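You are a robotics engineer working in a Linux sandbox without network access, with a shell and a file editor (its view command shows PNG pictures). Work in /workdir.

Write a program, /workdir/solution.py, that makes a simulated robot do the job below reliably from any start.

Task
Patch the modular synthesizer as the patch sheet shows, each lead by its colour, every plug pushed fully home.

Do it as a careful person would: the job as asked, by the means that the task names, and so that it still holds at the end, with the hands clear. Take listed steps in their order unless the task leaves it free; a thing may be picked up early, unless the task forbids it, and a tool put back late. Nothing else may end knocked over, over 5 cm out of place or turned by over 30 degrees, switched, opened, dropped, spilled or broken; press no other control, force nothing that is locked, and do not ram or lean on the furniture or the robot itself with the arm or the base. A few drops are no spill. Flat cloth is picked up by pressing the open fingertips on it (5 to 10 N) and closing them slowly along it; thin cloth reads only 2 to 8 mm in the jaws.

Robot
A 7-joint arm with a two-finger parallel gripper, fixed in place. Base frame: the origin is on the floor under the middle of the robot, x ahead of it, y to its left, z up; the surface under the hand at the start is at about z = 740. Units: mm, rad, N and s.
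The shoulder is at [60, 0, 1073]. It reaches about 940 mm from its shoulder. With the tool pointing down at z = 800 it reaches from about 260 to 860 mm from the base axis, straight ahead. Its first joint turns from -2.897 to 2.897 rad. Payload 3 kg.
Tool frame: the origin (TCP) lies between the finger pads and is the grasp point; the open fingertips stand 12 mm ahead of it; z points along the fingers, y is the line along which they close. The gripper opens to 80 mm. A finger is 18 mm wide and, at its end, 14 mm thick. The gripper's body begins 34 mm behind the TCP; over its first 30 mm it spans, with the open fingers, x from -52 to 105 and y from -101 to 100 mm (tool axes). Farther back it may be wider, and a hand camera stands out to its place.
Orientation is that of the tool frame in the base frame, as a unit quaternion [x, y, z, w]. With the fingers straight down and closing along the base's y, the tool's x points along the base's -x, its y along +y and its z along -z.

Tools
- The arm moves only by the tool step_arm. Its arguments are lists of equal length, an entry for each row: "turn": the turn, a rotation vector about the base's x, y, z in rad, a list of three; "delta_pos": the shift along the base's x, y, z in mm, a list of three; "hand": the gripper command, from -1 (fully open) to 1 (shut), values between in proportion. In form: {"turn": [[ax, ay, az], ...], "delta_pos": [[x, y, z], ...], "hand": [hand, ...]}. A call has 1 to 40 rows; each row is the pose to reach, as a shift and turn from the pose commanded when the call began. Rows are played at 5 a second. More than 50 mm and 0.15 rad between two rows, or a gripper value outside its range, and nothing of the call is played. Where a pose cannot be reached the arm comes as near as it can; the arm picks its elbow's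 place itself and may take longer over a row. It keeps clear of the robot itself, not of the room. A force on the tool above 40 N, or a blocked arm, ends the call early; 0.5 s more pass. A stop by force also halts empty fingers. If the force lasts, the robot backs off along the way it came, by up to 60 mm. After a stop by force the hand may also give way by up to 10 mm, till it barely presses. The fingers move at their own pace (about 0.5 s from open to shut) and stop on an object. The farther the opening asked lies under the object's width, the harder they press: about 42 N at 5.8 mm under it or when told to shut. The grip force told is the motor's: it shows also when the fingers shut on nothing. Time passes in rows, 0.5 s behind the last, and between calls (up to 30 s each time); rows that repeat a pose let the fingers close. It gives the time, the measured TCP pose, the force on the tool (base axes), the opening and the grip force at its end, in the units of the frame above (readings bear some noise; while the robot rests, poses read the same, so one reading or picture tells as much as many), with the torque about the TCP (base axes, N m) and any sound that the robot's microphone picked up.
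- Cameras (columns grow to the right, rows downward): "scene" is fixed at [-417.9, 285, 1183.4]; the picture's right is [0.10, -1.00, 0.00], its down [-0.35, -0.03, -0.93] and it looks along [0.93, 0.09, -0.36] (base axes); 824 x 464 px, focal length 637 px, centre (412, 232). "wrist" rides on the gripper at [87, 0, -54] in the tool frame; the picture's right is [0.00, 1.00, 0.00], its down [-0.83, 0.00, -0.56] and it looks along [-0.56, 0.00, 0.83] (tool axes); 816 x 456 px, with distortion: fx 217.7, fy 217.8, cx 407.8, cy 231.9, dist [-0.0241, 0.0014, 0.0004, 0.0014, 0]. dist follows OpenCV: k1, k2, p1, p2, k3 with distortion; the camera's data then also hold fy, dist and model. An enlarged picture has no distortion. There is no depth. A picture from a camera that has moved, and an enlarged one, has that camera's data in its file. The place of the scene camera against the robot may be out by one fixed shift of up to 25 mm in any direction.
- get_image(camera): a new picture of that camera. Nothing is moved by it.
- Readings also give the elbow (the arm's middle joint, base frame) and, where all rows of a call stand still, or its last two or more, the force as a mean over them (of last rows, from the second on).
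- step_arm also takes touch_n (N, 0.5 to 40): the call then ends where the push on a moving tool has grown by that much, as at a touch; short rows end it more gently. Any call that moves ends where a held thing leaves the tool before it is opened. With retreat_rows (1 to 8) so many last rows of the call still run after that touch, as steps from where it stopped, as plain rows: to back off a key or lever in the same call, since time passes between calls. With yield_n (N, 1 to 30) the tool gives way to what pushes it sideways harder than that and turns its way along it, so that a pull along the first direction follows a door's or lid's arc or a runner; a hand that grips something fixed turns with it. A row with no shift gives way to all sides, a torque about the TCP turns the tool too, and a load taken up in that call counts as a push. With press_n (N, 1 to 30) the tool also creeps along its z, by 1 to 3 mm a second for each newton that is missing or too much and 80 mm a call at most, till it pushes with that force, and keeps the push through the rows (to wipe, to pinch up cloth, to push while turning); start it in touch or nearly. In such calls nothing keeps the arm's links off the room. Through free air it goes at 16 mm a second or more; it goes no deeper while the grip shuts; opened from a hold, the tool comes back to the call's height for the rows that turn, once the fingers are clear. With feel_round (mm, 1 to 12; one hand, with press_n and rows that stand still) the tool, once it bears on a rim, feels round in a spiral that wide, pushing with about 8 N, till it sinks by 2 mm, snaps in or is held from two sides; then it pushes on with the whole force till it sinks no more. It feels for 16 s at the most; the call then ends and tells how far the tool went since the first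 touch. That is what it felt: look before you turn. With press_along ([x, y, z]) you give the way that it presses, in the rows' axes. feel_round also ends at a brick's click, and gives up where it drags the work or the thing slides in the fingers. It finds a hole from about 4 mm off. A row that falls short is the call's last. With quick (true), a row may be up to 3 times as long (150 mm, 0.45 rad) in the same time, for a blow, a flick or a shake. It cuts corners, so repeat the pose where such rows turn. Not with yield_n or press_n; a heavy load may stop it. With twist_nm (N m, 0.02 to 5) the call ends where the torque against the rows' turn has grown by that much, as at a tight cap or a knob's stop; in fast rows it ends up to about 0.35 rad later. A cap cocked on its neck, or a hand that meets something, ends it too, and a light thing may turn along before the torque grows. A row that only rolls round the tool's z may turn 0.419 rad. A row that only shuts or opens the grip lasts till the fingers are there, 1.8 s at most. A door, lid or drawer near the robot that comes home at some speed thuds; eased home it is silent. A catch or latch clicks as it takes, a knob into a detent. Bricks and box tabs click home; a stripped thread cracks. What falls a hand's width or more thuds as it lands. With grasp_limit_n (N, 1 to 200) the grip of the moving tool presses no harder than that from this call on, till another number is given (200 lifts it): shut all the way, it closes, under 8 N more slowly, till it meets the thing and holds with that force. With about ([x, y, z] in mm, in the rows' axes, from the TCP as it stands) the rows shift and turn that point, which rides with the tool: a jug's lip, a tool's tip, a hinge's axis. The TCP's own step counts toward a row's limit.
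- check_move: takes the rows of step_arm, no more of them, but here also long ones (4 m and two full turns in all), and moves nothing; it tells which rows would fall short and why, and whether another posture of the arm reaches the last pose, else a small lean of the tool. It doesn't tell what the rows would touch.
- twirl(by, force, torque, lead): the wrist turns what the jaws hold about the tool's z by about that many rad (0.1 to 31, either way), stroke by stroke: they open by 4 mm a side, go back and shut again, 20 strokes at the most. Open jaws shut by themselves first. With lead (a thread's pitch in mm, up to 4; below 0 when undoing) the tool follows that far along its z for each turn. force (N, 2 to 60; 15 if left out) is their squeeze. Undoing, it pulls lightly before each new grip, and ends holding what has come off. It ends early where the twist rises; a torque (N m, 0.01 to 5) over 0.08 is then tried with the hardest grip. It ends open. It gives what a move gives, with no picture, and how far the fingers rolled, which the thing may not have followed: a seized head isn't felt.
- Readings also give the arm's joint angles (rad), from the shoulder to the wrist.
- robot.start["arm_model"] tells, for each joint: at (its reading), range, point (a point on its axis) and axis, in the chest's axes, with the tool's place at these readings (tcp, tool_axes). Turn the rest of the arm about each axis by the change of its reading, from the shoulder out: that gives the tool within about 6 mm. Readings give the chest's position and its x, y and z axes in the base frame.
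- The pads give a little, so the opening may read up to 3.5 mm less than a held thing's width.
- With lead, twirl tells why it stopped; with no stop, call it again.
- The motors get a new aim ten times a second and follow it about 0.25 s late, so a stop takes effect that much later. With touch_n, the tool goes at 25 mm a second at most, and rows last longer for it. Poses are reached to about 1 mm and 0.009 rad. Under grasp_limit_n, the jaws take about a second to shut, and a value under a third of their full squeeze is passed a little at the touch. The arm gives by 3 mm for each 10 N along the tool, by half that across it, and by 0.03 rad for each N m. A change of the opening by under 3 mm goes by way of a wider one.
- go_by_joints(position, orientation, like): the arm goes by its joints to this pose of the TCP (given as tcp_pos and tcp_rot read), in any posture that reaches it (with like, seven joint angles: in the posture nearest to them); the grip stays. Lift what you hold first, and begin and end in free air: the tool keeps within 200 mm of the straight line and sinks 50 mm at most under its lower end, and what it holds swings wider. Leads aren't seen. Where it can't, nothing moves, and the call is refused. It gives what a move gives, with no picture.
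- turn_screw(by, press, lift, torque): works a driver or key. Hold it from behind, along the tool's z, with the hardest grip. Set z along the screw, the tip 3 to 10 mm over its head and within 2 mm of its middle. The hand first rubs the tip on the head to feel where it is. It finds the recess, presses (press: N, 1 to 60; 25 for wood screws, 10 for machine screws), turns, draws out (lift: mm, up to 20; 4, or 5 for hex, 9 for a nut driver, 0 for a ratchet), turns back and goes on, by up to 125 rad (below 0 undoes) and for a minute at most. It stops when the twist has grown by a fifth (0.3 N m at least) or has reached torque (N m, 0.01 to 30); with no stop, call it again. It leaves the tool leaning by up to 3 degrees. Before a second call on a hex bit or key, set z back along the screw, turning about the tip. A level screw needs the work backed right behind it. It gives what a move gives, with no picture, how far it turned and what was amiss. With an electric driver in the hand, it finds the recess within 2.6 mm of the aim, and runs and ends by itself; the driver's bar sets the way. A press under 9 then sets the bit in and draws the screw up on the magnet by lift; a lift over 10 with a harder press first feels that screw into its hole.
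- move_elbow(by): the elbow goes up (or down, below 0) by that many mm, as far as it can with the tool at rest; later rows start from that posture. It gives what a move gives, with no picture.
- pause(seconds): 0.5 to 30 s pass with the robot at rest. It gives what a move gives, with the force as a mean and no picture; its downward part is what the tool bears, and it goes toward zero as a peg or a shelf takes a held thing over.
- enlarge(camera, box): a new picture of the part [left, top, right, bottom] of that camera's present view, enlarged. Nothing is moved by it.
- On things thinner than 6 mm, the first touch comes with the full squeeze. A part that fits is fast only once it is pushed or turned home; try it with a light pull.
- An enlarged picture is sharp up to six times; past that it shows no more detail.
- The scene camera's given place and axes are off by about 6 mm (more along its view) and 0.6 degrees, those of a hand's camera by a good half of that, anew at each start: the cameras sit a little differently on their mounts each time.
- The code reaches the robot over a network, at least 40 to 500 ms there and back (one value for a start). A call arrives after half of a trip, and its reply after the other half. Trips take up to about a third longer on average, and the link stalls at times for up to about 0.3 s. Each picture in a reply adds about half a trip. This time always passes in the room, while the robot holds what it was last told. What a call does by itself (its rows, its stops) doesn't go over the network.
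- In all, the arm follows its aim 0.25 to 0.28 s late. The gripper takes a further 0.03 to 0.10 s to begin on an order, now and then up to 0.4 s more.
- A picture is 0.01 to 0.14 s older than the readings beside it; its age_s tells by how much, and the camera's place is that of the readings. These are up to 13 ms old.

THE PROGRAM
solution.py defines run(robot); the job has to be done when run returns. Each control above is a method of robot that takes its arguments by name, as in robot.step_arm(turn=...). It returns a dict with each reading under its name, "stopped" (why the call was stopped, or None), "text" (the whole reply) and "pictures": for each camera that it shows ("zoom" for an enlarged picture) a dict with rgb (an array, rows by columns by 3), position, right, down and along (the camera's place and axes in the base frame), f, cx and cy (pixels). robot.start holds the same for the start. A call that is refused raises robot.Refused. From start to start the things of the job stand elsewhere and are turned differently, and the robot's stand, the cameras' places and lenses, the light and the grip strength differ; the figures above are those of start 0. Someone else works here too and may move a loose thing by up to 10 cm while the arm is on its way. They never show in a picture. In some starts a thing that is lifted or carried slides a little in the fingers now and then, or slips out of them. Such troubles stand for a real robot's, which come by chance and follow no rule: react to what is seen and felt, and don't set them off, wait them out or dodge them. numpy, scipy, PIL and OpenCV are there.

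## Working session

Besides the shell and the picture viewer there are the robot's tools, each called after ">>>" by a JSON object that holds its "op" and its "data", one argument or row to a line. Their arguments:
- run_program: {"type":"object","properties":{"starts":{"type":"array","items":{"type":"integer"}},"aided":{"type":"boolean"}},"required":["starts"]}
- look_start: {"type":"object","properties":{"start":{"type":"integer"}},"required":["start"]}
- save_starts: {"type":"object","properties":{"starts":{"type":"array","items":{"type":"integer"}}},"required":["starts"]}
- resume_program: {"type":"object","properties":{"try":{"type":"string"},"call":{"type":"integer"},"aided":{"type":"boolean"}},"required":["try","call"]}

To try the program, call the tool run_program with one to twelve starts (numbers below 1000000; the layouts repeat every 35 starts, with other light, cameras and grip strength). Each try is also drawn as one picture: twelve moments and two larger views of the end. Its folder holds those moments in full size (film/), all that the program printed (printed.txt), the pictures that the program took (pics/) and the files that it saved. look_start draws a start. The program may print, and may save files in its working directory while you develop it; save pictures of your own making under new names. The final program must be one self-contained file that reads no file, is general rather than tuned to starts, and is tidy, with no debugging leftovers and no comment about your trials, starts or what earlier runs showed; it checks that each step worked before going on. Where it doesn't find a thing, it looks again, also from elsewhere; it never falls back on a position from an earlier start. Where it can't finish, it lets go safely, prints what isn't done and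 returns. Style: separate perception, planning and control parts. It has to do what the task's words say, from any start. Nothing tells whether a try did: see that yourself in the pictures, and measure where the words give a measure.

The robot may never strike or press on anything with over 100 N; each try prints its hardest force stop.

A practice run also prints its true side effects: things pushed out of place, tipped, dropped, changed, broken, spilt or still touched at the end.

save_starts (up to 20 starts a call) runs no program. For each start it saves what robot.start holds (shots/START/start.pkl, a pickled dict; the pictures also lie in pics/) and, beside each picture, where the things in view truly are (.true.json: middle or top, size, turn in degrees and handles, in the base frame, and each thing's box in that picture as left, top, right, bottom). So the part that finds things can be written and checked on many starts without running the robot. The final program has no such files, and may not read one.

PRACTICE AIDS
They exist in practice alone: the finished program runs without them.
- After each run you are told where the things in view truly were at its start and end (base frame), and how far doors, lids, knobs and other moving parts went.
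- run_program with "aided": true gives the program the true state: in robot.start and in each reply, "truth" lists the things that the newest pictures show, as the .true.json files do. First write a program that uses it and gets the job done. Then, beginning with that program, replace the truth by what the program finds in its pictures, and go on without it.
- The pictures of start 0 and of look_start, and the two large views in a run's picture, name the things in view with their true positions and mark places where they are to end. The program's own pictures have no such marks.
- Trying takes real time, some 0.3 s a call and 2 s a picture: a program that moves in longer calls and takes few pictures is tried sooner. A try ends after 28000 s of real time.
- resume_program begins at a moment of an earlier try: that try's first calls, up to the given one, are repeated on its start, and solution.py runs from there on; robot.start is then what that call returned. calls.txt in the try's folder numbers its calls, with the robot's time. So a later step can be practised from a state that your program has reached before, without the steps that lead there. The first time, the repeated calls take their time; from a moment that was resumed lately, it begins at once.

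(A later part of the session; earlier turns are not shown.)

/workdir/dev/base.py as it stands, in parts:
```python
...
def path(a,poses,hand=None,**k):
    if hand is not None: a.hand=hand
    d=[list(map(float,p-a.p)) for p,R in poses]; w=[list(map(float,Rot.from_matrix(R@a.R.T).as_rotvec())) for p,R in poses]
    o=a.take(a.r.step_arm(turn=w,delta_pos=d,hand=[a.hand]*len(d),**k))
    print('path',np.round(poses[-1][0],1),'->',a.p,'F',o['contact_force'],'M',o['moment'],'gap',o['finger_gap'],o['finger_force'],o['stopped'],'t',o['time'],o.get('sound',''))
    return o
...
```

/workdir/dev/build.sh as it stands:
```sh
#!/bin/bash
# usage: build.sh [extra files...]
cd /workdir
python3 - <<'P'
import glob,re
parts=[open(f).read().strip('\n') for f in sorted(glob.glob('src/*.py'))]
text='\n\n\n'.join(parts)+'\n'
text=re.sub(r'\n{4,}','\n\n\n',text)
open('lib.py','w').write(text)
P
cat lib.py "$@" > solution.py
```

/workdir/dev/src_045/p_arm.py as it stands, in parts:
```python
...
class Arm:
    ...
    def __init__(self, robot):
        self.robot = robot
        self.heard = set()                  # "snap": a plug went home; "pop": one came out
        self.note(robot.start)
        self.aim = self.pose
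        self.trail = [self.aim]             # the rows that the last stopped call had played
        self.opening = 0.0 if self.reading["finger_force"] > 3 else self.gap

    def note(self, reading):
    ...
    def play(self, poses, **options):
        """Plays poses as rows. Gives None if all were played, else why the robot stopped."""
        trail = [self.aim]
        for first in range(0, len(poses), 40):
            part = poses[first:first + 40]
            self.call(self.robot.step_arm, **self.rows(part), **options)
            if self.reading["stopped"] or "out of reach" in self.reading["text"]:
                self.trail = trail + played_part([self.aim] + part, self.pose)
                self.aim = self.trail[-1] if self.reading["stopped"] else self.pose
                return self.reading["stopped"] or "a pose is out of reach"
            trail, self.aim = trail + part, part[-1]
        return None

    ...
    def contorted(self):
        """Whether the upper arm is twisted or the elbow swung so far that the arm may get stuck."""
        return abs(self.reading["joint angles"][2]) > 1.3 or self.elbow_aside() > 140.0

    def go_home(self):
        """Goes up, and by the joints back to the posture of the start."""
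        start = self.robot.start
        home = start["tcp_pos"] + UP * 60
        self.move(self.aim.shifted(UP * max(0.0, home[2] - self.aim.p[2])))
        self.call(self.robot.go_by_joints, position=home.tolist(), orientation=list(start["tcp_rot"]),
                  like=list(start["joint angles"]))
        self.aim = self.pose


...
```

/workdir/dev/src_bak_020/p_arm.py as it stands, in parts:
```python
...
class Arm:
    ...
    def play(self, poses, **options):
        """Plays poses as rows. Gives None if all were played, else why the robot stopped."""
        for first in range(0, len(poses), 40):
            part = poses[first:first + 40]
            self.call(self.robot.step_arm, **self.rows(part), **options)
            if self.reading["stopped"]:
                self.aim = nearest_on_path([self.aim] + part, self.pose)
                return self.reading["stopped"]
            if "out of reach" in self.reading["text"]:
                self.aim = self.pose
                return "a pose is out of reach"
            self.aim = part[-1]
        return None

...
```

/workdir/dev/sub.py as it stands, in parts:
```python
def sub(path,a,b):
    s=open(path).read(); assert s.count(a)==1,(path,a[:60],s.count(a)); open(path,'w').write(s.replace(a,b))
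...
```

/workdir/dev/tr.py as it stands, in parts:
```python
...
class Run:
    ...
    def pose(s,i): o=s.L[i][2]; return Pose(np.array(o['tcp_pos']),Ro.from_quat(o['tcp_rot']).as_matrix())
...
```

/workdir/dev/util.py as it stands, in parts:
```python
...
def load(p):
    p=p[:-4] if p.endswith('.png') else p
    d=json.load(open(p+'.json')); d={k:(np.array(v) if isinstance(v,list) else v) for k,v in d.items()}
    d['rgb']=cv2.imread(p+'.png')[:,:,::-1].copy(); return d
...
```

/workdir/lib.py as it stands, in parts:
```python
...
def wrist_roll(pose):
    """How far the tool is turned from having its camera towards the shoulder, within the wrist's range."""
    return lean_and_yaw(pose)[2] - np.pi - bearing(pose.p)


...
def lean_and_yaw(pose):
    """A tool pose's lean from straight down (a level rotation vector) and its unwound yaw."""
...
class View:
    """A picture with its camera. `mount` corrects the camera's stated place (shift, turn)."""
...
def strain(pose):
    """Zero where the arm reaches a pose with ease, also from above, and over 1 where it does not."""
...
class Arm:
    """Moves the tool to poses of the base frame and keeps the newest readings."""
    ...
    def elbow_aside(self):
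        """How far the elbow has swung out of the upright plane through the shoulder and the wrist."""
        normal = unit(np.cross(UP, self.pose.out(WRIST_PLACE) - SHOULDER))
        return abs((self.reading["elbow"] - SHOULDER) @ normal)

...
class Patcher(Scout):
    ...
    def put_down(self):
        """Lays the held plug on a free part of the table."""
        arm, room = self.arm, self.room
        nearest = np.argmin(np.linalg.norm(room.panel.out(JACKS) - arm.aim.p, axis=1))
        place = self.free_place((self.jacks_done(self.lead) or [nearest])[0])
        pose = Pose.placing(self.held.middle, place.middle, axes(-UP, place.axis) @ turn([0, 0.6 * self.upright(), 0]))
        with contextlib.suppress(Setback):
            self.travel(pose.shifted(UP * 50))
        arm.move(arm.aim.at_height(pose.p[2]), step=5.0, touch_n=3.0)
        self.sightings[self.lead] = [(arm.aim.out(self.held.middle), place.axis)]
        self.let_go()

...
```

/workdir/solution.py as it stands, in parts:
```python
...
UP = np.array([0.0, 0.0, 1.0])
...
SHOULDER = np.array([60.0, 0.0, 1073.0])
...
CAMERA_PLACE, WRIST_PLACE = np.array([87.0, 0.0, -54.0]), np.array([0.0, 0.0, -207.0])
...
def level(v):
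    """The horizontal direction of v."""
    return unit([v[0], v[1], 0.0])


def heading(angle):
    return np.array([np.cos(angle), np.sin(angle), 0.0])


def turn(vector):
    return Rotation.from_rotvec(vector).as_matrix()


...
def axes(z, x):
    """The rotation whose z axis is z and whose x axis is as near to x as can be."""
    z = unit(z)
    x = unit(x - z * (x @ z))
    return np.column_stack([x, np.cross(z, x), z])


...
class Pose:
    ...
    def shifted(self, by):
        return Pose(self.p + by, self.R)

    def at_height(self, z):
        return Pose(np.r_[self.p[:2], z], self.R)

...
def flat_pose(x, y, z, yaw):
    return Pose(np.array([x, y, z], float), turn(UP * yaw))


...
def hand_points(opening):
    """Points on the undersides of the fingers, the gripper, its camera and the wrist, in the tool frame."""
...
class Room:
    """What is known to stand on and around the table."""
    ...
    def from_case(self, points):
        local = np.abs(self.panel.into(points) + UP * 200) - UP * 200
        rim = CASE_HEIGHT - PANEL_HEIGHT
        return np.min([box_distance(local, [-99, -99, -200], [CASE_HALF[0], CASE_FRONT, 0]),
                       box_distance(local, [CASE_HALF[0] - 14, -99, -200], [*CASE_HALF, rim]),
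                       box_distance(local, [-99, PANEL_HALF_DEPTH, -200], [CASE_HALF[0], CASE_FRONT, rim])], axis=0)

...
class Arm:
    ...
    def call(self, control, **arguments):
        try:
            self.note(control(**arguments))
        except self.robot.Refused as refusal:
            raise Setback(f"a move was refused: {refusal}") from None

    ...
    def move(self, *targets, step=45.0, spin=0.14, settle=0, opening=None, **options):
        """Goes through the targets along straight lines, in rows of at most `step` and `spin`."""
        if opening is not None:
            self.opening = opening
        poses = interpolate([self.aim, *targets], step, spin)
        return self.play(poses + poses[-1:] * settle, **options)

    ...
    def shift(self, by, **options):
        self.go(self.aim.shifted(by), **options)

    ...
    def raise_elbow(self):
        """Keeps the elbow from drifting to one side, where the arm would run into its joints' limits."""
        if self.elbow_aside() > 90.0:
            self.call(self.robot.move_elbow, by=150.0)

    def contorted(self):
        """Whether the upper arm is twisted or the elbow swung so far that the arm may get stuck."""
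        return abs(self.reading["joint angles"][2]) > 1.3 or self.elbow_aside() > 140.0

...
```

View /workdir/runs/045_start307/film.png

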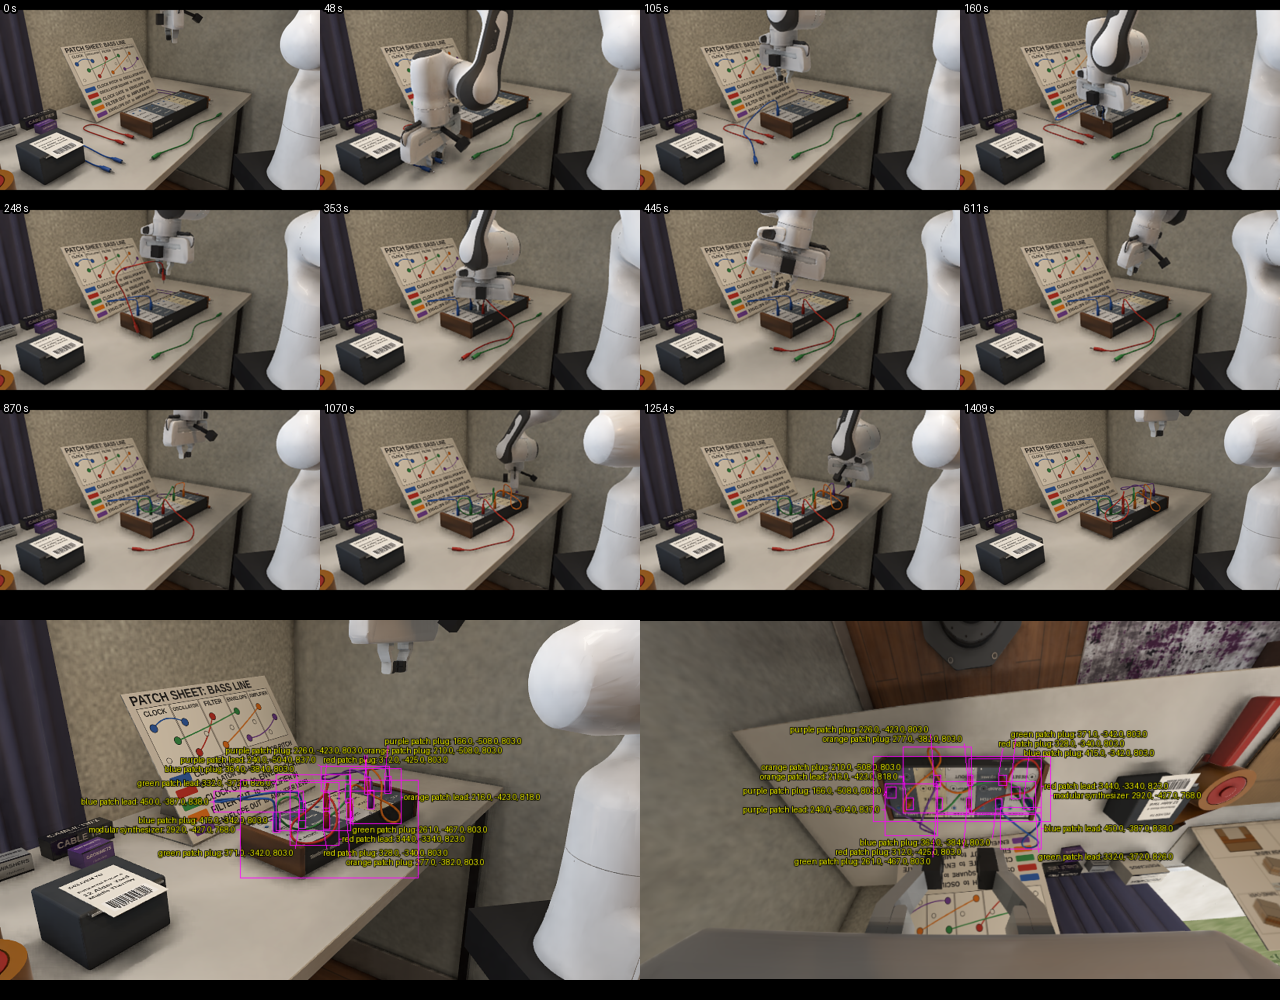

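```bash
cd /workdir; cat > dev/x_peek.py <<'E'


def run(robot):
    print(robot.start["text"])
    arm = Arm(robot)
    print("aside", arm.elbow_aside(), "roll", wrist_roll(arm.pose), "strain", strain(arm.pose), lean_and_yaw(arm.pose))
    if "arm_model" in robot.start: print([j["range"] for j in robot.start["arm_model"]["joints"]] if "joints" in robot.start["arm_model"] else robot.start["arm_model"])
E
dev/build.sh dev/x_peek.py; python3 -c "import solution"
```

```text
(no output)
```

>>> {"op": "resume_program", "data": {
  "try": "045_start307",
  "call": 171,
  "aided": true
}}

```text
start 307: the program ran to its end; ended at 422 s after 0 calls; force stops 0; side effects: red patch b is still touched; picture: runs/046_start307/film.png
truly, at the start (base frame, mm): blue patch lead middle [582.0, -211.0, 742.0]; blue patch plug middle [518.0, -116.0, 745.0], turned -131.0 degrees; blue patch plug middle [488.0, -151.0, 745.0], turned -131.0 degrees; red patch lead middle [541.0, -345.0, 742.0]; red patch plug middle [478.0, -250.0, 745.0], turned -135.0 degrees; red patch plug middle [446.0, -283.0, 745.0], turned -135.0 degrees; green patch lead middle [239.0, -279.0, 742.0]; green patch plug middle [387.0, -153.0, 745.0], turned 127.0 degrees; green patch plug middle [91.0, -404.0, 745.0], turned 127.0 degrees; orange patch lead middle [175.0, -624.0, 742.0]; orange patch plug middle [97.0, -541.0, 745.0], turned -122.0 degrees; orange patch plug middle [72.0, -580.0, 745.0], turned -123.0 degrees; purple patch lead middle [251.0, -739.0, 744.0]; purple patch plug middle [179.0, -651.0, 745.0], turned -127.0 degrees; purple patch plug middle [151.0, -687.0, 745.0], turned -127.0 degrees; modular synthesizer middle [292.0, -427.0, 768.0], turned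 -141.0 degrees
truly, at the end (base frame, mm): blue patch lead middle [450.0, -386.0, 837.0]; blue patch plug middle [364.0, -384.0, 803.0], turned -114.0 degrees; blue patch plug middle [415.0, -342.0, 803.0], turned -44.0 degrees; red patch lead middle [327.0, -221.0, 860.0]; red patch plug middle [329.0, -341.0, 803.0], turned 78.0 degrees; red patch plug middle [422.0, -194.0, 930.0], turned 53.0 degrees; green patch lead middle [234.0, -270.0, 742.0]; green patch plug middle [381.0, -143.0, 746.0], turned 122.0 degrees; green patch plug middle [92.0, -404.0, 746.0], turned 127.0 degrees; orange patch plug middle [72.0, -580.0, 745.0], turned -123.0 degrees; purple patch lead middle [251.0, -739.0, 744.0]; address label middle [635.0, -143.0, 815.0], turned -135.0 degrees; label feeder middle [653.0, -161.0, 777.0], turned -135.0 degrees; modular synthesizer middle [292.0, -427.0, 768.0], turned -141.0 degrees; red tape gun middle [725.0, -15.0, 769.0], turned -45.0 degrees; grommet box middle [727.0, -390.0, 755.0], turned -129.0 degrees
time: 421.5
tcp_pos: [419.4, -193.2, 940.1]
tcp_rot: [0.877, -0.466, 0.111, -0.047]
contact_force: [-0.3, 0.2, -0.4]
moment: [0.0, 0.03, 0.01]
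finger_gap: 10.2
finger_force: 23.5
joint angles: [-0.367, 0.129, -0.246, 2.251, -2.859, -0.572, 0.147]
elbow: [164.9, -62.0, 1374.3]
out of reach, approached as far as the arm can: row 14 (row 14: joint 5, 6 at its end (1 is at the shoulder); short by 7.0 mm and 0.14 rad)
joints allow a turn about the tool's z of: [1.92, -3.665]
chest position: [-0.1, 0.1, 1072.9]
chest axes: [[1.0, 0.0, 0.0], [0.0, 1.0, 0.0], [0.0, 0.0, 1.0]]
aside 1.6150062877522613 roll 2.6580022472842386 strain 0.0 [-0.0212025  -0.2406374   5.30635067]
{'at': [-1.05627, -0.14015, -0.04102, 2.31972, -0.00698, 0.96185, -1.0931], 'range': [[-2.86234, 2.86234], [-1.72788, 1.72788], [-2.86234, 2.86234], [0.10472, 3.03687], [-2.86234, 2.86234], [-0.57596, 3.12414], [-3.64774, 2.07694]], 'point': [[60.0, 0.0, 0.0], [60.0, 0.0, 0.0], [38.3, 38.4, 312.9], [75.5, -34.3, 324.4], [241.6, -356.2, 172.4], [241.6, -356.2, 172.4], [282.1, -434.3, 65.5]], 'axis': [[0.0, 0.0, 1.0], [0.8705, 0.4922, 0.0], [-0.0687, 0.1215, 0.9902], [0.8897, 0.4564, 0.0057], [0.3773, -0.7283, -0.572], [0.8879, 0.46, -0.0001], [0.0, -0.0001, -1.0]], 'slides': [False, False, False, False, False, False, False], 'tcp': [282.1, -434.3, -34.5], 'tool_axes': [[-1.0, -0.0004, 0.0], [-0.0004, 1.0, -0.0001], [0.0, -0.0001, -1.0]]}
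```

>>> {"op": "resume_program", "data": {
  "try": "045_start307",
  "call": 180,
  "aided": true
}}

```text
start 307: the program ran to its end; ended at 442 s after 0 calls; force stops 0; side effects: none; picture: runs/047_start307/film.png
truly, at the start (base frame, mm): blue patch lead middle [582.0, -211.0, 742.0]; blue patch plug middle [518.0, -116.0, 745.0], turned -131.0 degrees; blue patch plug middle [488.0, -151.0, 745.0], turned -131.0 degrees; red patch lead middle [541.0, -345.0, 742.0]; red patch plug middle [478.0, -250.0, 745.0], turned -135.0 degrees; red patch plug middle [446.0, -283.0, 745.0], turned -135.0 degrees; green patch lead middle [239.0, -279.0, 742.0]; green patch plug middle [387.0, -153.0, 745.0], turned 127.0 degrees; green patch plug middle [91.0, -404.0, 745.0], turned 127.0 degrees; orange patch lead middle [175.0, -624.0, 742.0]; orange patch plug middle [97.0, -541.0, 745.0], turned -122.0 degrees; orange patch plug middle [72.0, -580.0, 745.0], turned -123.0 degrees; purple patch lead middle [251.0, -739.0, 744.0]; purple patch plug middle [179.0, -651.0, 745.0], turned -127.0 degrees; purple patch plug middle [151.0, -687.0, 745.0], turned -127.0 degrees; modular synthesizer middle [292.0, -427.0, 768.0], turned -141.0 degrees
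truly, at the end (base frame, mm): blue patch lead middle [450.0, -386.0, 837.0]; blue patch plug middle [364.0, -384.0, 803.0], turned -114.0 degrees; blue patch plug middle [415.0, -342.0, 803.0], turned -44.0 degrees; red patch lead middle [309.0, -249.0, 777.0]; red patch plug middle [329.0, -341.0, 803.0], turned 78.0 degrees; red patch plug middle [432.0, -200.0, 746.0], turned 63.0 degrees; green patch lead middle [234.0, -270.0, 742.0]; green patch plug middle [381.0, -143.0, 746.0], turned 121.0 degrees; green patch plug middle [92.0, -404.0, 746.0], turned 128.0 degrees; orange patch plug middle [72.0, -580.0, 745.0], turned -123.0 degrees; purple patch lead middle [251.0, -739.0, 744.0]; address label middle [635.0, -143.0, 815.0], turned -135.0 degrees; label feeder middle [653.0, -161.0, 777.0], turned -135.0 degrees; modular synthesizer middle [292.0, -427.0, 768.0], turned -141.0 degrees; red tape gun middle [725.0, -15.0, 769.0], turned -45.0 degrees; grommet box middle [727.0, -390.0, 755.0], turned -129.0 degrees
time: 441.5
tcp_pos: [417.6, -199.3, 943.8]
tcp_rot: [0.76, -0.638, 0.106, -0.065]
contact_force: [-0.3, 0.2, -0.2]
moment: [0.01, 0.04, 0.0]
finger_gap: 19.8
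finger_force: 0.0
joint angles: [-0.244, 0.122, -0.384, 2.255, -2.848, -0.571, 0.545]
elbow: [162.9, -58.0, 1375.3]
out of reach, approached as far as the arm can: row 5 (row 5: joint 5, 6 at its end (1 is at the shoulder); short by 5.0 mm and 0.07 rad)
joints allow a turn about the tool's z of: [1.571, -4.189]
chest position: [-0.1, 0.1, 1072.9]
chest axes: [[1.0, 0.0, 0.0], [0.0, 1.0, 0.0], [0.0, 0.0, 1.0]]
aside 5.304993349831498 roll 2.2533411750034804 strain 0.0 [-0.03683257 -0.24658098  4.88648298]
{'at': [-1.05627, -0.14015, -0.04102, 2.31972, -0.00698, 0.96185, -1.0931], 'range': [[-2.86234, 2.86234], [-1.72788, 1.72788], [-2.86234, 2.86234], [0.10472, 3.03687], [-2.86234, 2.86234], [-0.57596, 3.12414], [-3.64774, 2.07694]], 'point': [[60.0, 0.0, 0.0], [60.0, 0.0, 0.0], [38.3, 38.4, 312.9], [75.5, -34.3, 324.4], [241.6, -356.2, 172.4], [241.6, -356.2, 172.4], [282.1, -434.3, 65.5]], 'axis': [[0.0, 0.0, 1.0], [0.8705, 0.4922, 0.0], [-0.0687, 0.1215, 0.9902], [0.8897, 0.4564, 0.0057], [0.3773, -0.7283, -0.572], [0.8879, 0.46, -0.0001], [0.0, -0.0001, -1.0]], 'slides': [False, False, False, False, False, False, False], 'tcp': [282.1, -434.3, -34.5], 'tool_axes': [[-1.0, -0.0004, 0.0], [-0.0004, 1.0, -0.0001], [0.0, -0.0001, -1.0]]}
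```

>>> {"op": "resume_program", "data": {
  "try": "045_start307",
  "call": 164,
  "aided": true
}}

```text
start 307: the program ran to its end; ended at 394 s after 0 calls; force stops 0; side effects: none; picture: runs/048_start307/film.png
truly, at the start (base frame, mm): blue patch lead middle [582.0, -211.0, 742.0]; blue patch plug middle [518.0, -116.0, 745.0], turned -131.0 degrees; blue patch plug middle [488.0, -151.0, 745.0], turned -131.0 degrees; red patch lead middle [541.0, -345.0, 742.0]; red patch plug middle [478.0, -250.0, 745.0], turned -135.0 degrees; red patch plug middle [446.0, -283.0, 745.0], turned -135.0 degrees; green patch lead middle [239.0, -279.0, 742.0]; green patch plug middle [387.0, -153.0, 745.0], turned 127.0 degrees; green patch plug middle [91.0, -404.0, 745.0], turned 127.0 degrees; orange patch lead middle [175.0, -624.0, 742.0]; orange patch plug middle [97.0, -541.0, 745.0], turned -122.0 degrees; orange patch plug middle [72.0, -580.0, 745.0], turned -123.0 degrees; purple patch lead middle [251.0, -739.0, 744.0]; purple patch plug middle [179.0, -651.0, 745.0], turned -127.0 degrees; purple patch plug middle [151.0, -687.0, 745.0], turned -127.0 degrees; modular synthesizer middle [292.0, -427.0, 768.0], turned -141.0 degrees
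truly, at the end (base frame, mm): blue patch lead middle [450.0, -386.0, 837.0]; blue patch plug middle [364.0, -384.0, 803.0], turned -114.0 degrees; blue patch plug middle [415.0, -342.0, 803.0], turned -43.0 degrees; red patch lead middle [306.0, -258.0, 777.0]; red patch plug middle [329.0, -341.0, 803.0], turned 78.0 degrees; red patch plug middle [416.0, -156.0, 746.0], turned 133.0 degrees; green patch lead middle [239.0, -279.0, 742.0]; green patch plug middle [387.0, -153.0, 745.0], turned 127.0 degrees; green patch plug middle [91.0, -404.0, 745.0], turned 127.0 degrees; orange patch lead middle [175.0, -624.0, 742.0]; orange patch plug middle [97.0, -541.0, 745.0], turned -122.0 degrees; orange patch plug middle [72.0, -580.0, 745.0], turned -123.0 degrees; purple patch lead middle [251.0, -739.0, 744.0]; purple patch plug middle [179.0, -651.0, 745.0], turned -127.0 degrees; purple patch plug middle [151.0, -687.0, 745.0], turned -127.0 degrees; modular synthesizer middle [292.0, -427.0, 768.0], turned -141.0 degrees
time: 393.5
tcp_pos: [281.9, -434.2, 1098.2]
tcp_rot: [0.002, 1.0, -0.001, 0.001]
contact_force: [-0.4, 0.2, -0.3]
moment: [0.01, 0.04, 0.0]
finger_gap: 48.4
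finger_force: 0.0
joint angles: [-1.086, -0.201, -0.014, 2.225, -0.002, 1.115, -1.094]
elbow: [66.9, -16.0, 1397.3]
chest position: [-0.1, 0.1, 1072.9]
chest axes: [[1.0, 0.0, 0.0], [0.0, 1.0, 0.0001], [0.0, -0.0001, 1.0]]
aside 1.1306066327183117 roll 1.0943440345769309 strain 0.0 [-2.00399065e-03 -1.99599069e-03  3.13759266e+00]
{'at': [-1.05627, -0.14015, -0.04102, 2.31972, -0.00698, 0.96185, -1.0931], 'range': [[-2.86234, 2.86234], [-1.72788, 1.72788], [-2.86234, 2.86234], [0.10472, 3.03687], [-2.86234, 2.86234], [-0.57596, 3.12414], [-3.64774, 2.07694]], 'point': [[60.0, 0.0, 0.0], [60.0, 0.0, 0.0], [38.3, 38.4, 312.9], [75.5, -34.3, 324.4], [241.6, -356.2, 172.4], [241.6, -356.2, 172.4], [282.1, -434.3, 65.5]], 'axis': [[0.0, 0.0, 1.0], [0.8705, 0.4922, 0.0], [-0.0687, 0.1215, 0.9902], [0.8897, 0.4564, 0.0057], [0.3773, -0.7283, -0.572], [0.8879, 0.46, -0.0001], [0.0, -0.0001, -1.0]], 'slides': [False, False, False, False, False, False, False], 'tcp': [282.1, -434.3, -34.5], 'tool_axes': [[-1.0, -0.0004, 0.0], [-0.0004, 1.0, -0.0001], [0.0, -0.0001, -1.0]]}
```

```bash
cd /workdir; cat > dev/t_q5.py <<'E'
import glob,pickle,sys,numpy as np
sys.path.insert(0,'/workdir')
from lib import *
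for r in sorted(glob.glob('runs/03[3-9]*')+glob.glob('runs/04[01]*')):
    fs=sorted(glob.glob(r+'/log_*.pkl'))
    if not fs: continue
    L=[x for f in fs for x in pickle.load(open(f,'rb'))]
    Q=[(i,n,o) for i,(n,k,o,dt) in enumerate(L) if 'joint angles' in o and n not in('enlarge','get_image')]
    q=np.array([o['joint angles'] for _,_,o in Q])
    s=''
    for (i,n,o),a in zip(Q,q):
        if abs(a[4])>1.6: s+=' %d:(%.1f,%.1f,%.1f z%d)'%(i,a[2],a[4],a[5],o['tcp_pos'][2])
    print(r[5:],'max|q5| %.2f min q6 %.2f'%(np.abs(q[:,4]).max(),q[:,5].min()),'home',sum(n=='go_by_joints' for _,n,_ in Q),'elb',sum(n=='move_elbow' for _,n,_ in Q),'oor',sum('out of reach' in o['text'] for _,_,o in Q),s[:230])
E
python3 dev/t_q5.py; python3 - <<'E'
import sys,glob; sys.path.insert(0,'/workdir'); sys.path.insert(0,'/workdir/dev')
from util import *
from lib import *
P='/workdir/runs/045_start307/pics/'
v0=View(load(P+'000_wrist'))
for f in sorted(glob.glob(P+'*_zoom.png')):
    n=int(f[-12:-9])
    if 180<n<210:
        v=View(load(f)); print(n,v.pose.p,v.pose.R[:,2].round(2),v.pose.R[:,0].round(2))
E
```

```text
033_start106 max|q5| 1.05 min q6 -0.00 home 0 elb 4 oor 4 
033_start114 max|q5| 0.64 min q6 0.19 home 0 elb 4 oor 4 
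033_start134 max|q5| 0.86 min q6 0.10 home 0 elb 3 oor 3 
033_start137 max|q5| 2.05 min q6 -0.33 home 0 elb 5 oor 5  286:(-0.4,-1.7,-0.1 z787) 288:(-0.3,-2.0,-0.1 z774) 289:(-0.2,-2.1,-0.0 z767) 290:(-0.2,-2.0,-0.0 z768) 291:(-0.2,-2.0,-0.0 z768)
034_start134 max|q5| 0.59 min q6 0.33 home 0 elb 0 oor 0 
034_start30 max|q5| 0.36 min q6 0.21 home 0 elb 0 oor 0 
034_start49 max|q5| 0.30 min q6 0.23 home 0 elb 0 oor 0 
034_start60 max|q5| 0.61 min q6 0.27 home 0 elb 0 oor 0 
035_start134 max|q5| 0.56 min q6 0.28 home 0 elb 0 oor 0 
035_start49 max|q5| 0.30 min q6 0.24 home 0 elb 0 oor 0 
036_start134 max|q5| 0.56 min q6 0.28 home 0 elb 0 oor 0 
036_start46 max|q5| 0.43 min q6 0.22 home 0 elb 0 oor 0 
036_start49 max|q5| 0.52 min q6 0.17 home 0 elb 0 oor 0 
036_start60 max|q5| 0.59 min q6 0.18 home 0 elb 0 oor 0 
037_start134 max|q5| 0.59 min q6 0.33 home 0 elb 0 oor 0 
037_start33 max|q5| 0.62 min q6 0.39 home 0 elb 0 oor 0 
037_start46 max|q5| 0.47 min q6 0.26 home 0 elb 0 oor 0 
037_start49 max|q5| 0.31 min q6 0.24 home 0 elb 0 oor 0 
037_start53 max|q5| 0.49 min q6 0.28 home 0 elb 1 oor 1 
037_start58 max|q5| 0.68 min q6 0.43 home 0 elb 0 oor 0 
038_start107 max|q5| 0.56 min q6 0.15 home 0 elb 1 oor 1 
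038_start108 max|q5| 0.69 min q6 0.03 home 0 elb 2 oor 2 
038_start112 max|q5| 1.00 min q6 0.08 home 0 elb 3 oor 3 
038_start120 max|q5| 1.83 min q6 -0.18 home 1 elb 4 oor 4  160:(0.6,-1.7,0.2 z773) 161:(0.6,-1.8,0.2 z755) 162:(0.6,-1.8,0.2 z755) 163:(0.6,-1.8,0.2 z767) 164:(0.4,-1.8,0.1 z767)
038_start131 max|q5| 1.44 min q6 -0.19 home 0 elb 5 oor 5 
038_start169 max|q5| 1.55 min q6 -0.00 home 0 elb 5 oor 5 
039_start105 max|q5| 0.64 min q6 -0.07 home 0 elb 1 oor 1 
039_start109 max|q5| 0.75 min q6 0.14 home 0 elb 2 oor 2 
039_start110 max|q5| 0.82 min q6 0.12 home 0 elb 1 oor 1 
039_start111 max|q5| 0.80 min q6 0.10 home 0 elb 4 oor 4 
039_start113 max|q5| 0.67 min q6 -0.05 home 0 elb 3 oor 3 
039_start115 max|q5| 0.60 min q6 0.05 home 0 elb 2 oor 2 
040_start117 max|q5| 1.35 min q6 0.13 home 0 elb 3 oor 3 
040_start118 max|q5| 1.03 min q6 0.03 home 1 elb 5 oor 5 
040_start122 max|q5| 0.79 min q6 -0.04 home 0 elb 2 oor 2 
040_start124 max|q5| 0.66 min q6 0.21 home 0 elb 1 oor 1 
040_start125 max|q5| 0.71 min q6 0.20 home 0 elb 1 oor 1 
040_start126 max|q5| 1.67 min q6 0.14 home 1 elb 8 oor 8  276:(-2.0,-1.7,1.0 z755) 277:(-2.0,-1.7,1.0 z755) 278:(-1.9,-1.6,1.0 z766)
041_start127 max|q5| 0.67 min q6 0.20 home 0 elb 2 oor 2 
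041_start129 max|q5| 0.88 min q6 -0.00 home 0 elb 1 oor 1 
041_start132 max|q5| 0.85 min q6 -0.05 home 0 elb 2 oor 2 
041_start136 max|q5| 0.67 min q6 -0.00 home 0 elb 4 oor 4 
041_start139 max|q5| 0.83 min q6 -0.25 home 0 elb 2 oor 2 
041_start151 max|q5| 0.78 min q6 0.12 home 0 elb 3 oor 4 
187 [ 411.  -117.2  995.6] [-0.12 -0.55 -0.83] [ 0.98 -0.22  0.  ]
190 [ 510.1 -140.1  996.6] [-0.12 -0.55 -0.83] [ 0.98 -0.22  0.  ]
193 [ 475.1 -159.5  866.6] [-0.21  0.01 -0.98] [-0.04 -1.   -0.  ]
198 [ 500.9 -155.   840. ] [-0.56 -0.02 -0.83] [-0.04 -1.    0.06]
```

```bash
cd /workdir; cat > dev/x_flip.py <<'E'


def bend_of(pose):
    wrist = pose.out(WRIST_PLACE) - SHOULDER
    out = level(wrist)
    lean = np.arctan2(pose.R[:, 2] @ out, -pose.R[2, 2])
    r, z = np.linalg.norm(wrist[:2]) - 88 * np.cos(lean), wrist[2] - 88 * np.sin(lean)
    d = np.hypot(r, z)
    fore = np.arctan2(z, r) - np.arccos(np.clip((392.8 ** 2 + d * d - 326.6 ** 2) / (2 * 392.8 * d), -1, 1)) - 0.2117
    return fore + np.pi / 2 - lean


def run(robot):
    arm, rng = Arm(robot), np.random.default_rng(1)
    arm.opening = 10.0
    home, rot, like = [281.9, -434.2, 1060.0], [0.0, 1.0, 0.0, 0.0], [-1.086, -0.201, -0.014, 2.225, -0.002, 1.115, -1.094]
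    for k in range(70):
        while True:
            b, r = rng.uniform(-0.9, -0.55), rng.uniform(290, 385)
            R = axes(-UP, heading(rng.uniform(0, 6.28))) @ turn([np.radians(rng.choice([0, 0, 3, -3, 7, -7])), 0, 0]) @ turn([0, np.radians(rng.choice([0, 0, 0, -10, 12])), 0])
            low = Pose(np.r_[SHOULDER[:2] + r * heading(b)[:2], 772.0], R)
            if strain(low) < 0.8 and low.out(hand_points(10.0))[:, 2].min() > 752 and Room(flat_pose(292, -427, 792, np.radians(-141)), None, None).from_case(low.out(hand_points(10.0))).min() > 8:
                break
        arm.raise_elbow()
        s0 = arm.move(low.at_height(942), low.shifted(UP * 30), step=35.0, settle=1)
        s1 = arm.move(low, step=3.0, settle=2)
        q = np.array(arm.reading["joint angles"]); aside = arm.elbow_aside()
        arm.shift(UP * 12, step=4.0) if not s1 else None
        arm.raise_elbow()
        s2 = arm.move(low.at_height(942), step=35.0, settle=1, touch_n=3.5)
        e = np.array(arm.reading["joint angles"])
        flip = abs(e[4]) > 2.0
        side = low.R[:, 2] @ np.cross(UP, heading(b))
        print("%.2f side %.2f | q3 %.1f q5 %.1f q6 %.2f a%d | q3 %.1f q5 %.1f q6 %.2f" % (bend_of(low), side, q[2], q[4], q[5], aside, e[2], e[4], e[5]), "FLIP" * int(flip), "S" * bool(s0), "T" * bool(s1), "U" * bool(s2), end="")
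        if flip or arm.contorted():
            arm.move(arm.aim.at_height(1060))
            z = arm.pose.p[2]
            try:
                arm.call(robot.go_by_joints, position=home, orientation=rot, like=like); arm.aim = arm.pose
                print(" home from %d" % z, np.round(arm.reading["joint angles"][4], 1), end="")
            except Setback as s:
                print(s, end="")
        print()
E
dev/build.sh dev/x_flip.py; python3 -c "
import solution as s,numpy as np
print(s.bend_of(s.Pose(np.array([282.1,-434.3,1038.5]),s.axes(-s.UP,s.heading(0)))))"
```

```text
0.9619456746627368
```

>>> {"op": "resume_program", "data": {
  "try": "045_start307",
  "call": 164,
  "aided": true
}}

```text
start 307: the program ran to its end; ended at 1582 s after 301 calls; force stops 0; side effects: none; picture: runs/049_start307/film.png
truly, at the start (base frame, mm): blue patch lead middle [582.0, -211.0, 742.0]; blue patch plug middle [518.0, -116.0, 745.0], turned -131.0 degrees; blue patch plug middle [488.0, -151.0, 745.0], turned -131.0 degrees; red patch lead middle [541.0, -345.0, 742.0]; red patch plug middle [478.0, -250.0, 745.0], turned -135.0 degrees; red patch plug middle [446.0, -283.0, 745.0], turned -135.0 degrees; green patch lead middle [239.0, -279.0, 742.0]; green patch plug middle [387.0, -153.0, 745.0], turned 127.0 degrees; green patch plug middle [91.0, -404.0, 745.0], turned 127.0 degrees; orange patch lead middle [175.0, -624.0, 742.0]; orange patch plug middle [97.0, -541.0, 745.0], turned -122.0 degrees; orange patch plug middle [72.0, -580.0, 745.0], turned -123.0 degrees; purple patch lead middle [251.0, -739.0, 744.0]; purple patch plug middle [179.0, -651.0, 745.0], turned -127.0 degrees; purple patch plug middle [151.0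, -687.0, 745.0], turned -127.0 degrees; modular synthesizer middle [292.0, -427.0, 768.0], turned -141.0 degrees
truly, at the end (base frame, mm): blue patch lead middle [450.0, -386.0, 837.0]; blue patch plug middle [364.0, -384.0, 803.0], turned -114.0 degrees; blue patch plug middle [415.0, -342.0, 803.0], turned -44.0 degrees; red patch lead middle [298.0, -265.0, 768.0]; red patch plug middle [329.0, -341.0, 803.0], turned 87.0 degrees; red patch plug middle [411.0, -168.0, 746.0], turned 120.0 degrees; green patch lead middle [238.0, -278.0, 742.0]; green patch plug middle [387.0, -153.0, 746.0], turned 126.0 degrees; green patch plug middle [91.0, -404.0, 746.0], turned 125.0 degrees; orange patch plug middle [72.0, -580.0, 745.0], turned -123.0 degrees; purple patch lead middle [251.0, -739.0, 744.0]; modular synthesizer middle [292.0, -427.0, 768.0], turned -141.0 degrees; address label middle [635.0, -143.0, 815.0], turned -135.0 degrees; label feeder middle [653.0, -161.0, 777.0], turned -135.0 degrees
5 | q3 0.5 q5 0.4 q6 0.96    
-0.13 side 0.06 | q3 0.3 q5 0.3 q6 -0.13 a18 | q3 0.6 q5 0.6 q6 0.64    
-0.01 side -0.04 | q3 0.2 q5 -1.0 q6 0.10 a52 | q3 0.5 q5 0.3 q6 0.67    
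0.28 side 0.21 | q3 0.5 q5 0.2 q6 0.29 a32 | q3 0.6 q5 0.5 q6 0.90    
0.05 side 0.00 | q3 0.1 q5 -0.6 q6 0.07 a36 | q3 0.5 q5 0.3 q6 0.70    
0.14 side -0.00 | q3 2.2 q5 1.2 q6 0.47 a168 | q3 0.9 q5 0.6 q6 0.87    
-0.25 side -0.05 | q3 0.2 q5 -1.8 q6 0.08 a70 | q3 0.2 q5 0.0 q6 0.45    
0.01 side 0.00 | q3 0.0 q5 0.3 q6 -0.00 a10 | q3 -0.2 q5 -0.1 q6 0.71    
-0.22 side -0.08 | q3 -0.6 q5 -0.8 q6 -0.23 a42 | q3 -0.4 q5 -0.5 q6 0.46    
0.17 side -0.08 | q3 0.2 q5 -0.7 q6 0.24 a44 | q3 0.4 q5 0.1 q6 0.80    
0.30 side 0.01 | q3 0.0 q5 0.0 q6 0.30 a2 | q3 0.0 q5 0.0 q6 0.82    
0.14 side 0.04 | q3 0.3 q5 -0.2 q6 0.15 a24 | q3 0.4 q5 0.3 q6 0.89    
0.02 side 0.12 | q3 0.1 q5 0.9 q6 0.10 a22 | q3 -0.0 q5 0.2 q6 0.65    
0.08 side 0.00 | q3 0.1 q5 -0.2 q6 0.08 a15 | q3 0.2 q5 0.1 q6 0.67    
-0.02 side 0.00 | q3 1.9 q5 1.7 q6 0.81 a267 | q3 0.9 q5 0.8 q6 0.94     home from 1060 -0.0
0.40 side 0.08 | q3 0.2 q5 0.1 q6 0.39 a12 | q3 0.2 q5 0.2 q6 0.95    
0.04 side 0.21 | q3 0.5 q5 0.9 q6 0.13 a0 | q3 0.4 q5 0.6 q6 0.83    
0.05 side 0.05 | q3 0.2 q5 0.1 q6 0.04 a12 | q3 0.3 q5 0.2 q6 0.66    
0.28 side 0.13 | q3 0.3 q5 0.2 q6 0.28 a18 | q3 0.4 q5 0.3 q6 0.90    
0.02 side 0.04 | q3 0.0 q5 0.6 q6 0.05 a18 | q3 -0.2 q5 -0.1 q6 0.64    
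-0.27 side -0.06 | q3 -0.1 q5 -2.0 q6 -0.03 a33 | q3 -0.2 q5 -0.3 q6 0.42    
0.02 side 0.00 | q3 0.3 q5 -0.9 q6 0.09 a55 | q3 0.7 q5 0.5 q6 0.77    
0.37 side -0.04 | q3 0.2 q5 -0.3 q6 0.38 a26 | q3 0.2 q5 0.0 q6 0.92    
-0.26 side -0.11 | q3 -0.1 q5 -1.9 q6 0.06 a36 | q3 -0.2 q5 -0.4 q6 0.50    
0.31 side 0.02 | q3 -0.2 q5 0.2 q6 0.31 a16 | q3 -0.2 q5 -0.1 q6 0.94    
-0.08 side -0.20 | q3 2.0 q5 1.7 q6 0.73 a296 | q3 1.1 q5 0.8 q6 0.81     home from 1059 -0.0
-0.00 side 0.00 | q3 -0.0 q5 -0.1 q6 0.01 a2 | q3 0.0 q5 0.0 q6 0.69    
0.07 side 0.00 | q3 0.2 q5 -0.5 q6 0.10 a36 | q3 0.5 q5 0.3 q6 0.70    
-0.25 side -0.01 | q3 2.0 q5 1.9 q6 0.67 a262 | q3 1.0 q5 0.9 q6 0.69     home from 1060 -0.0
0.35 side -0.02 | q3 0.3 q5 -0.3 q6 0.37 a28 | q3 0.4 q5 0.2 q6 0.98    
0.04 side 0.00 | q3 -0.0 q5 0.2 q6 0.03 a11 | q3 -0.2 q5 -0.1 q6 0.68    
0.22 side -0.09 | q3 -0.3 q5 -0.1 q6 0.22 a20 | q3 -0.4 q5 -0.3 q6 0.93    
-0.02 side 0.00 | q3 0.1 q5 -0.7 q6 0.02 a33 | q3 0.5 q5 0.4 q6 0.78    
0.03 side 0.03 | q3 0.1 q5 0.2 q6 0.04 a2 | q3 0.1 q5 0.1 q6 0.76
```

```bash
cd /workdir; wc -l runs/049_start307/printed.txt; grep -E "FLIP|home| S | T | U " runs/049_start307/printed.txt; echo; sort -n runs/049_start307/printed.txt | head -24
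```

```text
70 runs/049_start307/printed.txt
0.09 side -0.21 | q3 2.4 q5 0.4 q6 0.12 a91 | q3 0.9 q5 0.4 q6 0.81     home from 1060 0.0
-0.10 side -0.17 | q3 2.1 q5 1.6 q6 0.59 a270 | q3 1.2 q5 0.8 q6 0.72     home from 1060 -0.0
-0.02 side 0.00 | q3 1.9 q5 1.7 q6 0.81 a267 | q3 0.9 q5 0.8 q6 0.94     home from 1060 -0.0
-0.08 side -0.20 | q3 2.0 q5 1.7 q6 0.73 a296 | q3 1.1 q5 0.8 q6 0.81     home from 1059 -0.0
-0.25 side -0.01 | q3 2.0 q5 1.9 q6 0.67 a262 | q3 1.0 q5 0.9 q6 0.69     home from 1060 -0.0

-0.29 side 0.01 | q3 0.4 q5 0.6 q6 -0.29 a21 | q3 -0.2 q5 -0.2 q6 0.41    
-0.28 side -0.05 | q3 -0.4 q5 -0.3 q6 -0.28 a26 | q3 -0.7 q5 -0.7 q6 0.50    
-0.27 side -0.06 | q3 -0.1 q5 -2.0 q6 -0.03 a33 | q3 -0.2 q5 -0.3 q6 0.42    
-0.26 side -0.04 | q3 -0.4 q5 -0.4 q6 -0.27 a23 | q3 -0.4 q5 -0.5 q6 0.42    
-0.26 side -0.11 | q3 -0.1 q5 -1.9 q6 0.06 a36 | q3 -0.2 q5 -0.4 q6 0.50    
-0.25 side -0.01 | q3 2.0 q5 1.9 q6 0.67 a262 | q3 1.0 q5 0.9 q6 0.69     home from 1060 -0.0
-0.25 side -0.05 | q3 0.2 q5 -1.8 q6 0.08 a70 | q3 0.2 q5 0.0 q6 0.45    
-0.25 side 0.02 | q3 0.6 q5 0.8 q6 -0.28 a30 | q3 -0.1 q5 -0.0 q6 0.46    
-0.22 side -0.08 | q3 -0.6 q5 -0.8 q6 -0.23 a42 | q3 -0.4 q5 -0.5 q6 0.46    
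-0.15 side -0.05 | q3 0.1 q5 -1.6 q6 0.07 a64 | q3 0.3 q5 0.2 q6 0.55    
-0.13 side 0.06 | q3 0.3 q5 0.3 q6 -0.13 a18 | q3 0.6 q5 0.6 q6 0.64    
-0.11 side 0.06 | q3 -0.2 q5 1.4 q6 0.11 a69 | q3 -0.5 q5 -0.3 q6 0.54    
-0.10 side -0.04 | q3 -0.2 q5 -1.0 q6 -0.05 a16 | q3 0.3 q5 0.1 q6 0.53    
-0.10 side -0.17 | q3 2.1 q5 1.6 q6 0.59 a270 | q3 1.2 q5 0.8 q6 0.72     home from 1060 -0.0
-0.08 side -0.20 | q3 2.0 q5 1.7 q6 0.73 a296 | q3 1.1 q5 0.8 q6 0.81     home from 1059 -0.0
-0.07 side 0.11 | q3 -0.5 q5 1.4 q6 0.22 a79 | q3 -0.5 q5 -0.2 q6 0.67    
-0.06 side 0.03 | q3 0.0 q5 -0.6 q6 -0.05 a30 | q3 0.7 q5 0.6 q6 0.76    
-0.05 side 0.05 | q3 0.2 q5 0.0 q6 -0.05 a13 | q3 0.5 q5 0.5 q6 0.73    
-0.03 side -0.01 | q3 -0.1 q5 -0.6 q6 -0.02 a20 | q3 0.4 q5 0.2 q6 0.62    
-0.03 side -0.23 | q3 0.3 q5 -1.3 q6 0.30 a63 | q3 0.3 q5 -0.2 q6 0.59    
-0.02 side -0.04 | q3 -0.1 q5 -0.8 q6 0.04 a22 | q3 0.3 q5 0.1 q6 0.66    
-0.02 side 0.00 | q3 0.1 q5 -0.7 q6 0.02 a33 | q3 0.5 q5 0.4 q6 0.78    
-0.02 side 0.00 | q3 1.9 q5 1.7 q6 0.81 a267 | q3 0.9 q5 0.8 q6 0.94     home from 1060 -0.0
-0.01 side -0.04 | q3 0.2 q5 -1.0 q6 0.10 a52 | q3 0.5 q5 0.3 q6 0.67    
```

```bash
cd /workdir; cat > /tmp/ed.py <<'E'
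import sys; sys.path.insert(0,'dev')
from sub import sub
sub('src/p_arm.py','''        self.trail = [self.aim]             # the rows that the last stopped call had played
''','''        self.trail = [self.aim]             # the rows that the last stopped call had played
        self.fell_short = False             # whether a pose has been out of reach in the present posture
''')
sub('src/p_arm.py','''                self.aim = self.trail[-1] if self.reading["stopped"] else self.pose
                return self.reading["stopped"] or "a pose is out of reach"
''','''                if self.reading["stopped"]:
                    self.aim = self.trail[-1]
                    return self.reading["stopped"]
                self.aim, self.fell_short = self.pose, True
                return "a pose is out of reach"
''')
sub('src/p_arm.py','''        """Whether the upper arm is twisted or the elbow swung so far that the arm may get stuck."""
        return abs(self.reading["joint angles"][2]) > 1.3 or self.elbow_aside() > 140.0

    def go_home(self):
        """Goes up, and by the joints back to the posture of the start."""
''','''        """Whether the arm has got stuck, or is twisted or has its elbow swung out so far that it may."""
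        upper_arm, forearm = np.abs(self.reading["joint angles"])[[2, 4]]
        return self.fell_short or upper_arm > 1.3 or forearm > 2.3 or self.elbow_aside() > 140.0

    def go_home(self):
        """Goes up, and by the joints back to the posture of the start if there is a way."""
''')
sub('src/p_arm.py','''        self.call(self.robot.go_by_joints, position=home.tolist(), orientation=list(start["tcp_rot"]),
                  like=list(start["joint angles"]))
        self.aim = self.pose
''','''        with contextlib.suppress(Setback):
            self.call(self.robot.go_by_joints, position=home.tolist(), orientation=list(start["tcp_rot"]),
                      like=list(start["joint angles"]))
            self.aim, self.fell_short = self.pose, False
''')
E
python3 /tmp/ed.py; cat > dev/x_home.py <<'E'


def run(robot):
    arm = Arm(robot)
    print(arm.contorted(), arm.reading["joint angles"])
    robot.start.update(tcp_pos=np.array([282.1, -434.3, 1038.5]), tcp_rot=np.array([0.0, 1.0, 0.0, 0.0]))
    robot.start["joint angles"] = np.array([-1.05627, -0.14015, -0.04102, 2.31972, -0.00698, 0.96185, -1.0931])
    arm.reading = dict(arm.reading)
    arm.go_home()
    print(arm.contorted(), arm.fell_short, arm.reading["text"])
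E
dev/build.sh dev/x_home.py; python3 -c "import solution"; python3 - <<'E'
import cv2,numpy as np,glob
P='/workdir/runs/045_start306/pics/'
z=sorted(glob.glob(P+'*_zoom.png')); print([f[-12:-9] for f in z[:24]],[f[-12:-9] for f in z[-6:]])
ims=[cv2.resize(cv2.imread(f),(816,456)) for f in z[-4:]]
cv2.imwrite('/workdir/v/x.png',np.vstack([np.hstack(ims[:2]),np.hstack(ims[2:4])]))
E
tail -12 runs/045_start306/calls.txt
```

```text
['005', '008', '016', '024', '027', '029', '032', '034', '044', '045', '053', '055', '056', '075', '078', '080', '089', '090', '098', '100', '101', '112', '114', '116'] ['494', '495', '506', '508', '510', '512']
452 1141.5 s step_arm
453 1142.7 s step_arm
454 1148.0 s step_arm
455 1151.8 s step_arm
456 1152.0 s enlarge
457 1154.8 s step_arm
458 1155.1 s enlarge
459 1157.3 s step_arm
460 1157.5 s enlarge
461 1160.3 s step_arm
462 1160.6 s enlarge
463 1163.6 s step_arm
```

>>> {"op": "resume_program", "data": {
  "try": "045_start307",
  "call": 180,
  "aided": true
}}

```text
start 307: the program ran to its end; ended at 448 s after 2 calls; force stops 0; side effects: none; picture: runs/050_start307/film.png
truly, at the start (base frame, mm): blue patch lead middle [582.0, -211.0, 742.0]; blue patch plug middle [518.0, -116.0, 745.0], turned -131.0 degrees; blue patch plug middle [488.0, -151.0, 745.0], turned -131.0 degrees; red patch lead middle [541.0, -345.0, 742.0]; red patch plug middle [478.0, -250.0, 745.0], turned -135.0 degrees; red patch plug middle [446.0, -283.0, 745.0], turned -135.0 degrees; green patch lead middle [239.0, -279.0, 742.0]; green patch plug middle [387.0, -153.0, 745.0], turned 127.0 degrees; green patch plug middle [91.0, -404.0, 745.0], turned 127.0 degrees; orange patch lead middle [175.0, -624.0, 742.0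]; orange patch plug middle [97.0, -541.0, 745.0], turned -122.0 degrees; orange patch plug middle [72.0, -580.0, 745.0], turned -123.0 degrees; purple patch lead middle [251.0, -739.0, 744.0]; purple patch plug middle [179.0, -651.0, 745.0], turned -127.0 degrees; purple patch plug middle [151.0, -687.0, 745.0], turned -127.0 degrees; modular synthesizer middle [292.0, -427.0, 768.0], turned -141.0 degrees
truly, at the end (base frame, mm): blue patch lead middle [450.0, -386.0, 837.0]; blue patch plug middle [364.0, -384.0, 803.0], turned -114.0 degrees; blue patch plug middle [415.0, -342.0, 803.0], turned -44.0 degrees; red patch lead middle [309.0, -249.0, 777.0]; red patch plug middle [329.0, -341.0, 803.0], turned 78.0 degrees; red patch plug middle [432.0, -200.0, 746.0], turned 63.0 degrees; green patch lead middle [234.0, -270.0, 742.0]; green patch plug middle [381.0, -143.0, 746.0], turned 121.0 degrees; green patch plug middle [92.0, -404.0, 746.0], turned 128.0 degrees; orange patch lead middle [175.0, -624.0, 742.0]; orange patch plug middle [97.0, -541.0, 745.0], turned -122.0 degrees; orange patch plug middle [72.0, -580.0, 745.0], turned -123.0 degrees; purple patch lead middle [251.0, -739.0, 744.0]; purple patch plug middle [179.0, -651.0, 745.0], turned -127.0 degrees; purple patch plug middle [151.0, -687.0, 745.0], turned -127.0 degrees; modular synthesizer middle [292.0, -427.0, 768.0], turned -141.0 degrees
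True [-0.244, 0.122, -0.384, 2.255, -2.848, -0.571, 0.545]
False False time: 447.4
tcp_pos: [282.2, -434.5, 1098.3]
tcp_rot: [-0.001, 1.0, -0.002, 0.0]
contact_force: [0.1, 0.6, 0.9]
moment: [0.01, 0.0, 0.02]
finger_gap: 19.8
finger_force: 0.1
joint angles: [-1.021, -0.201, -0.072, 2.224, -0.017, 1.115, -1.086]
elbow: [64.2, -18.6, 1395.6]
chest position: [-0.1, 0.1, 1072.9]
chest axes: [[1.0, 0.0, 0.0], [0.0, 1.0, 0.0], [0.0, 0.0, 1.0]]
```

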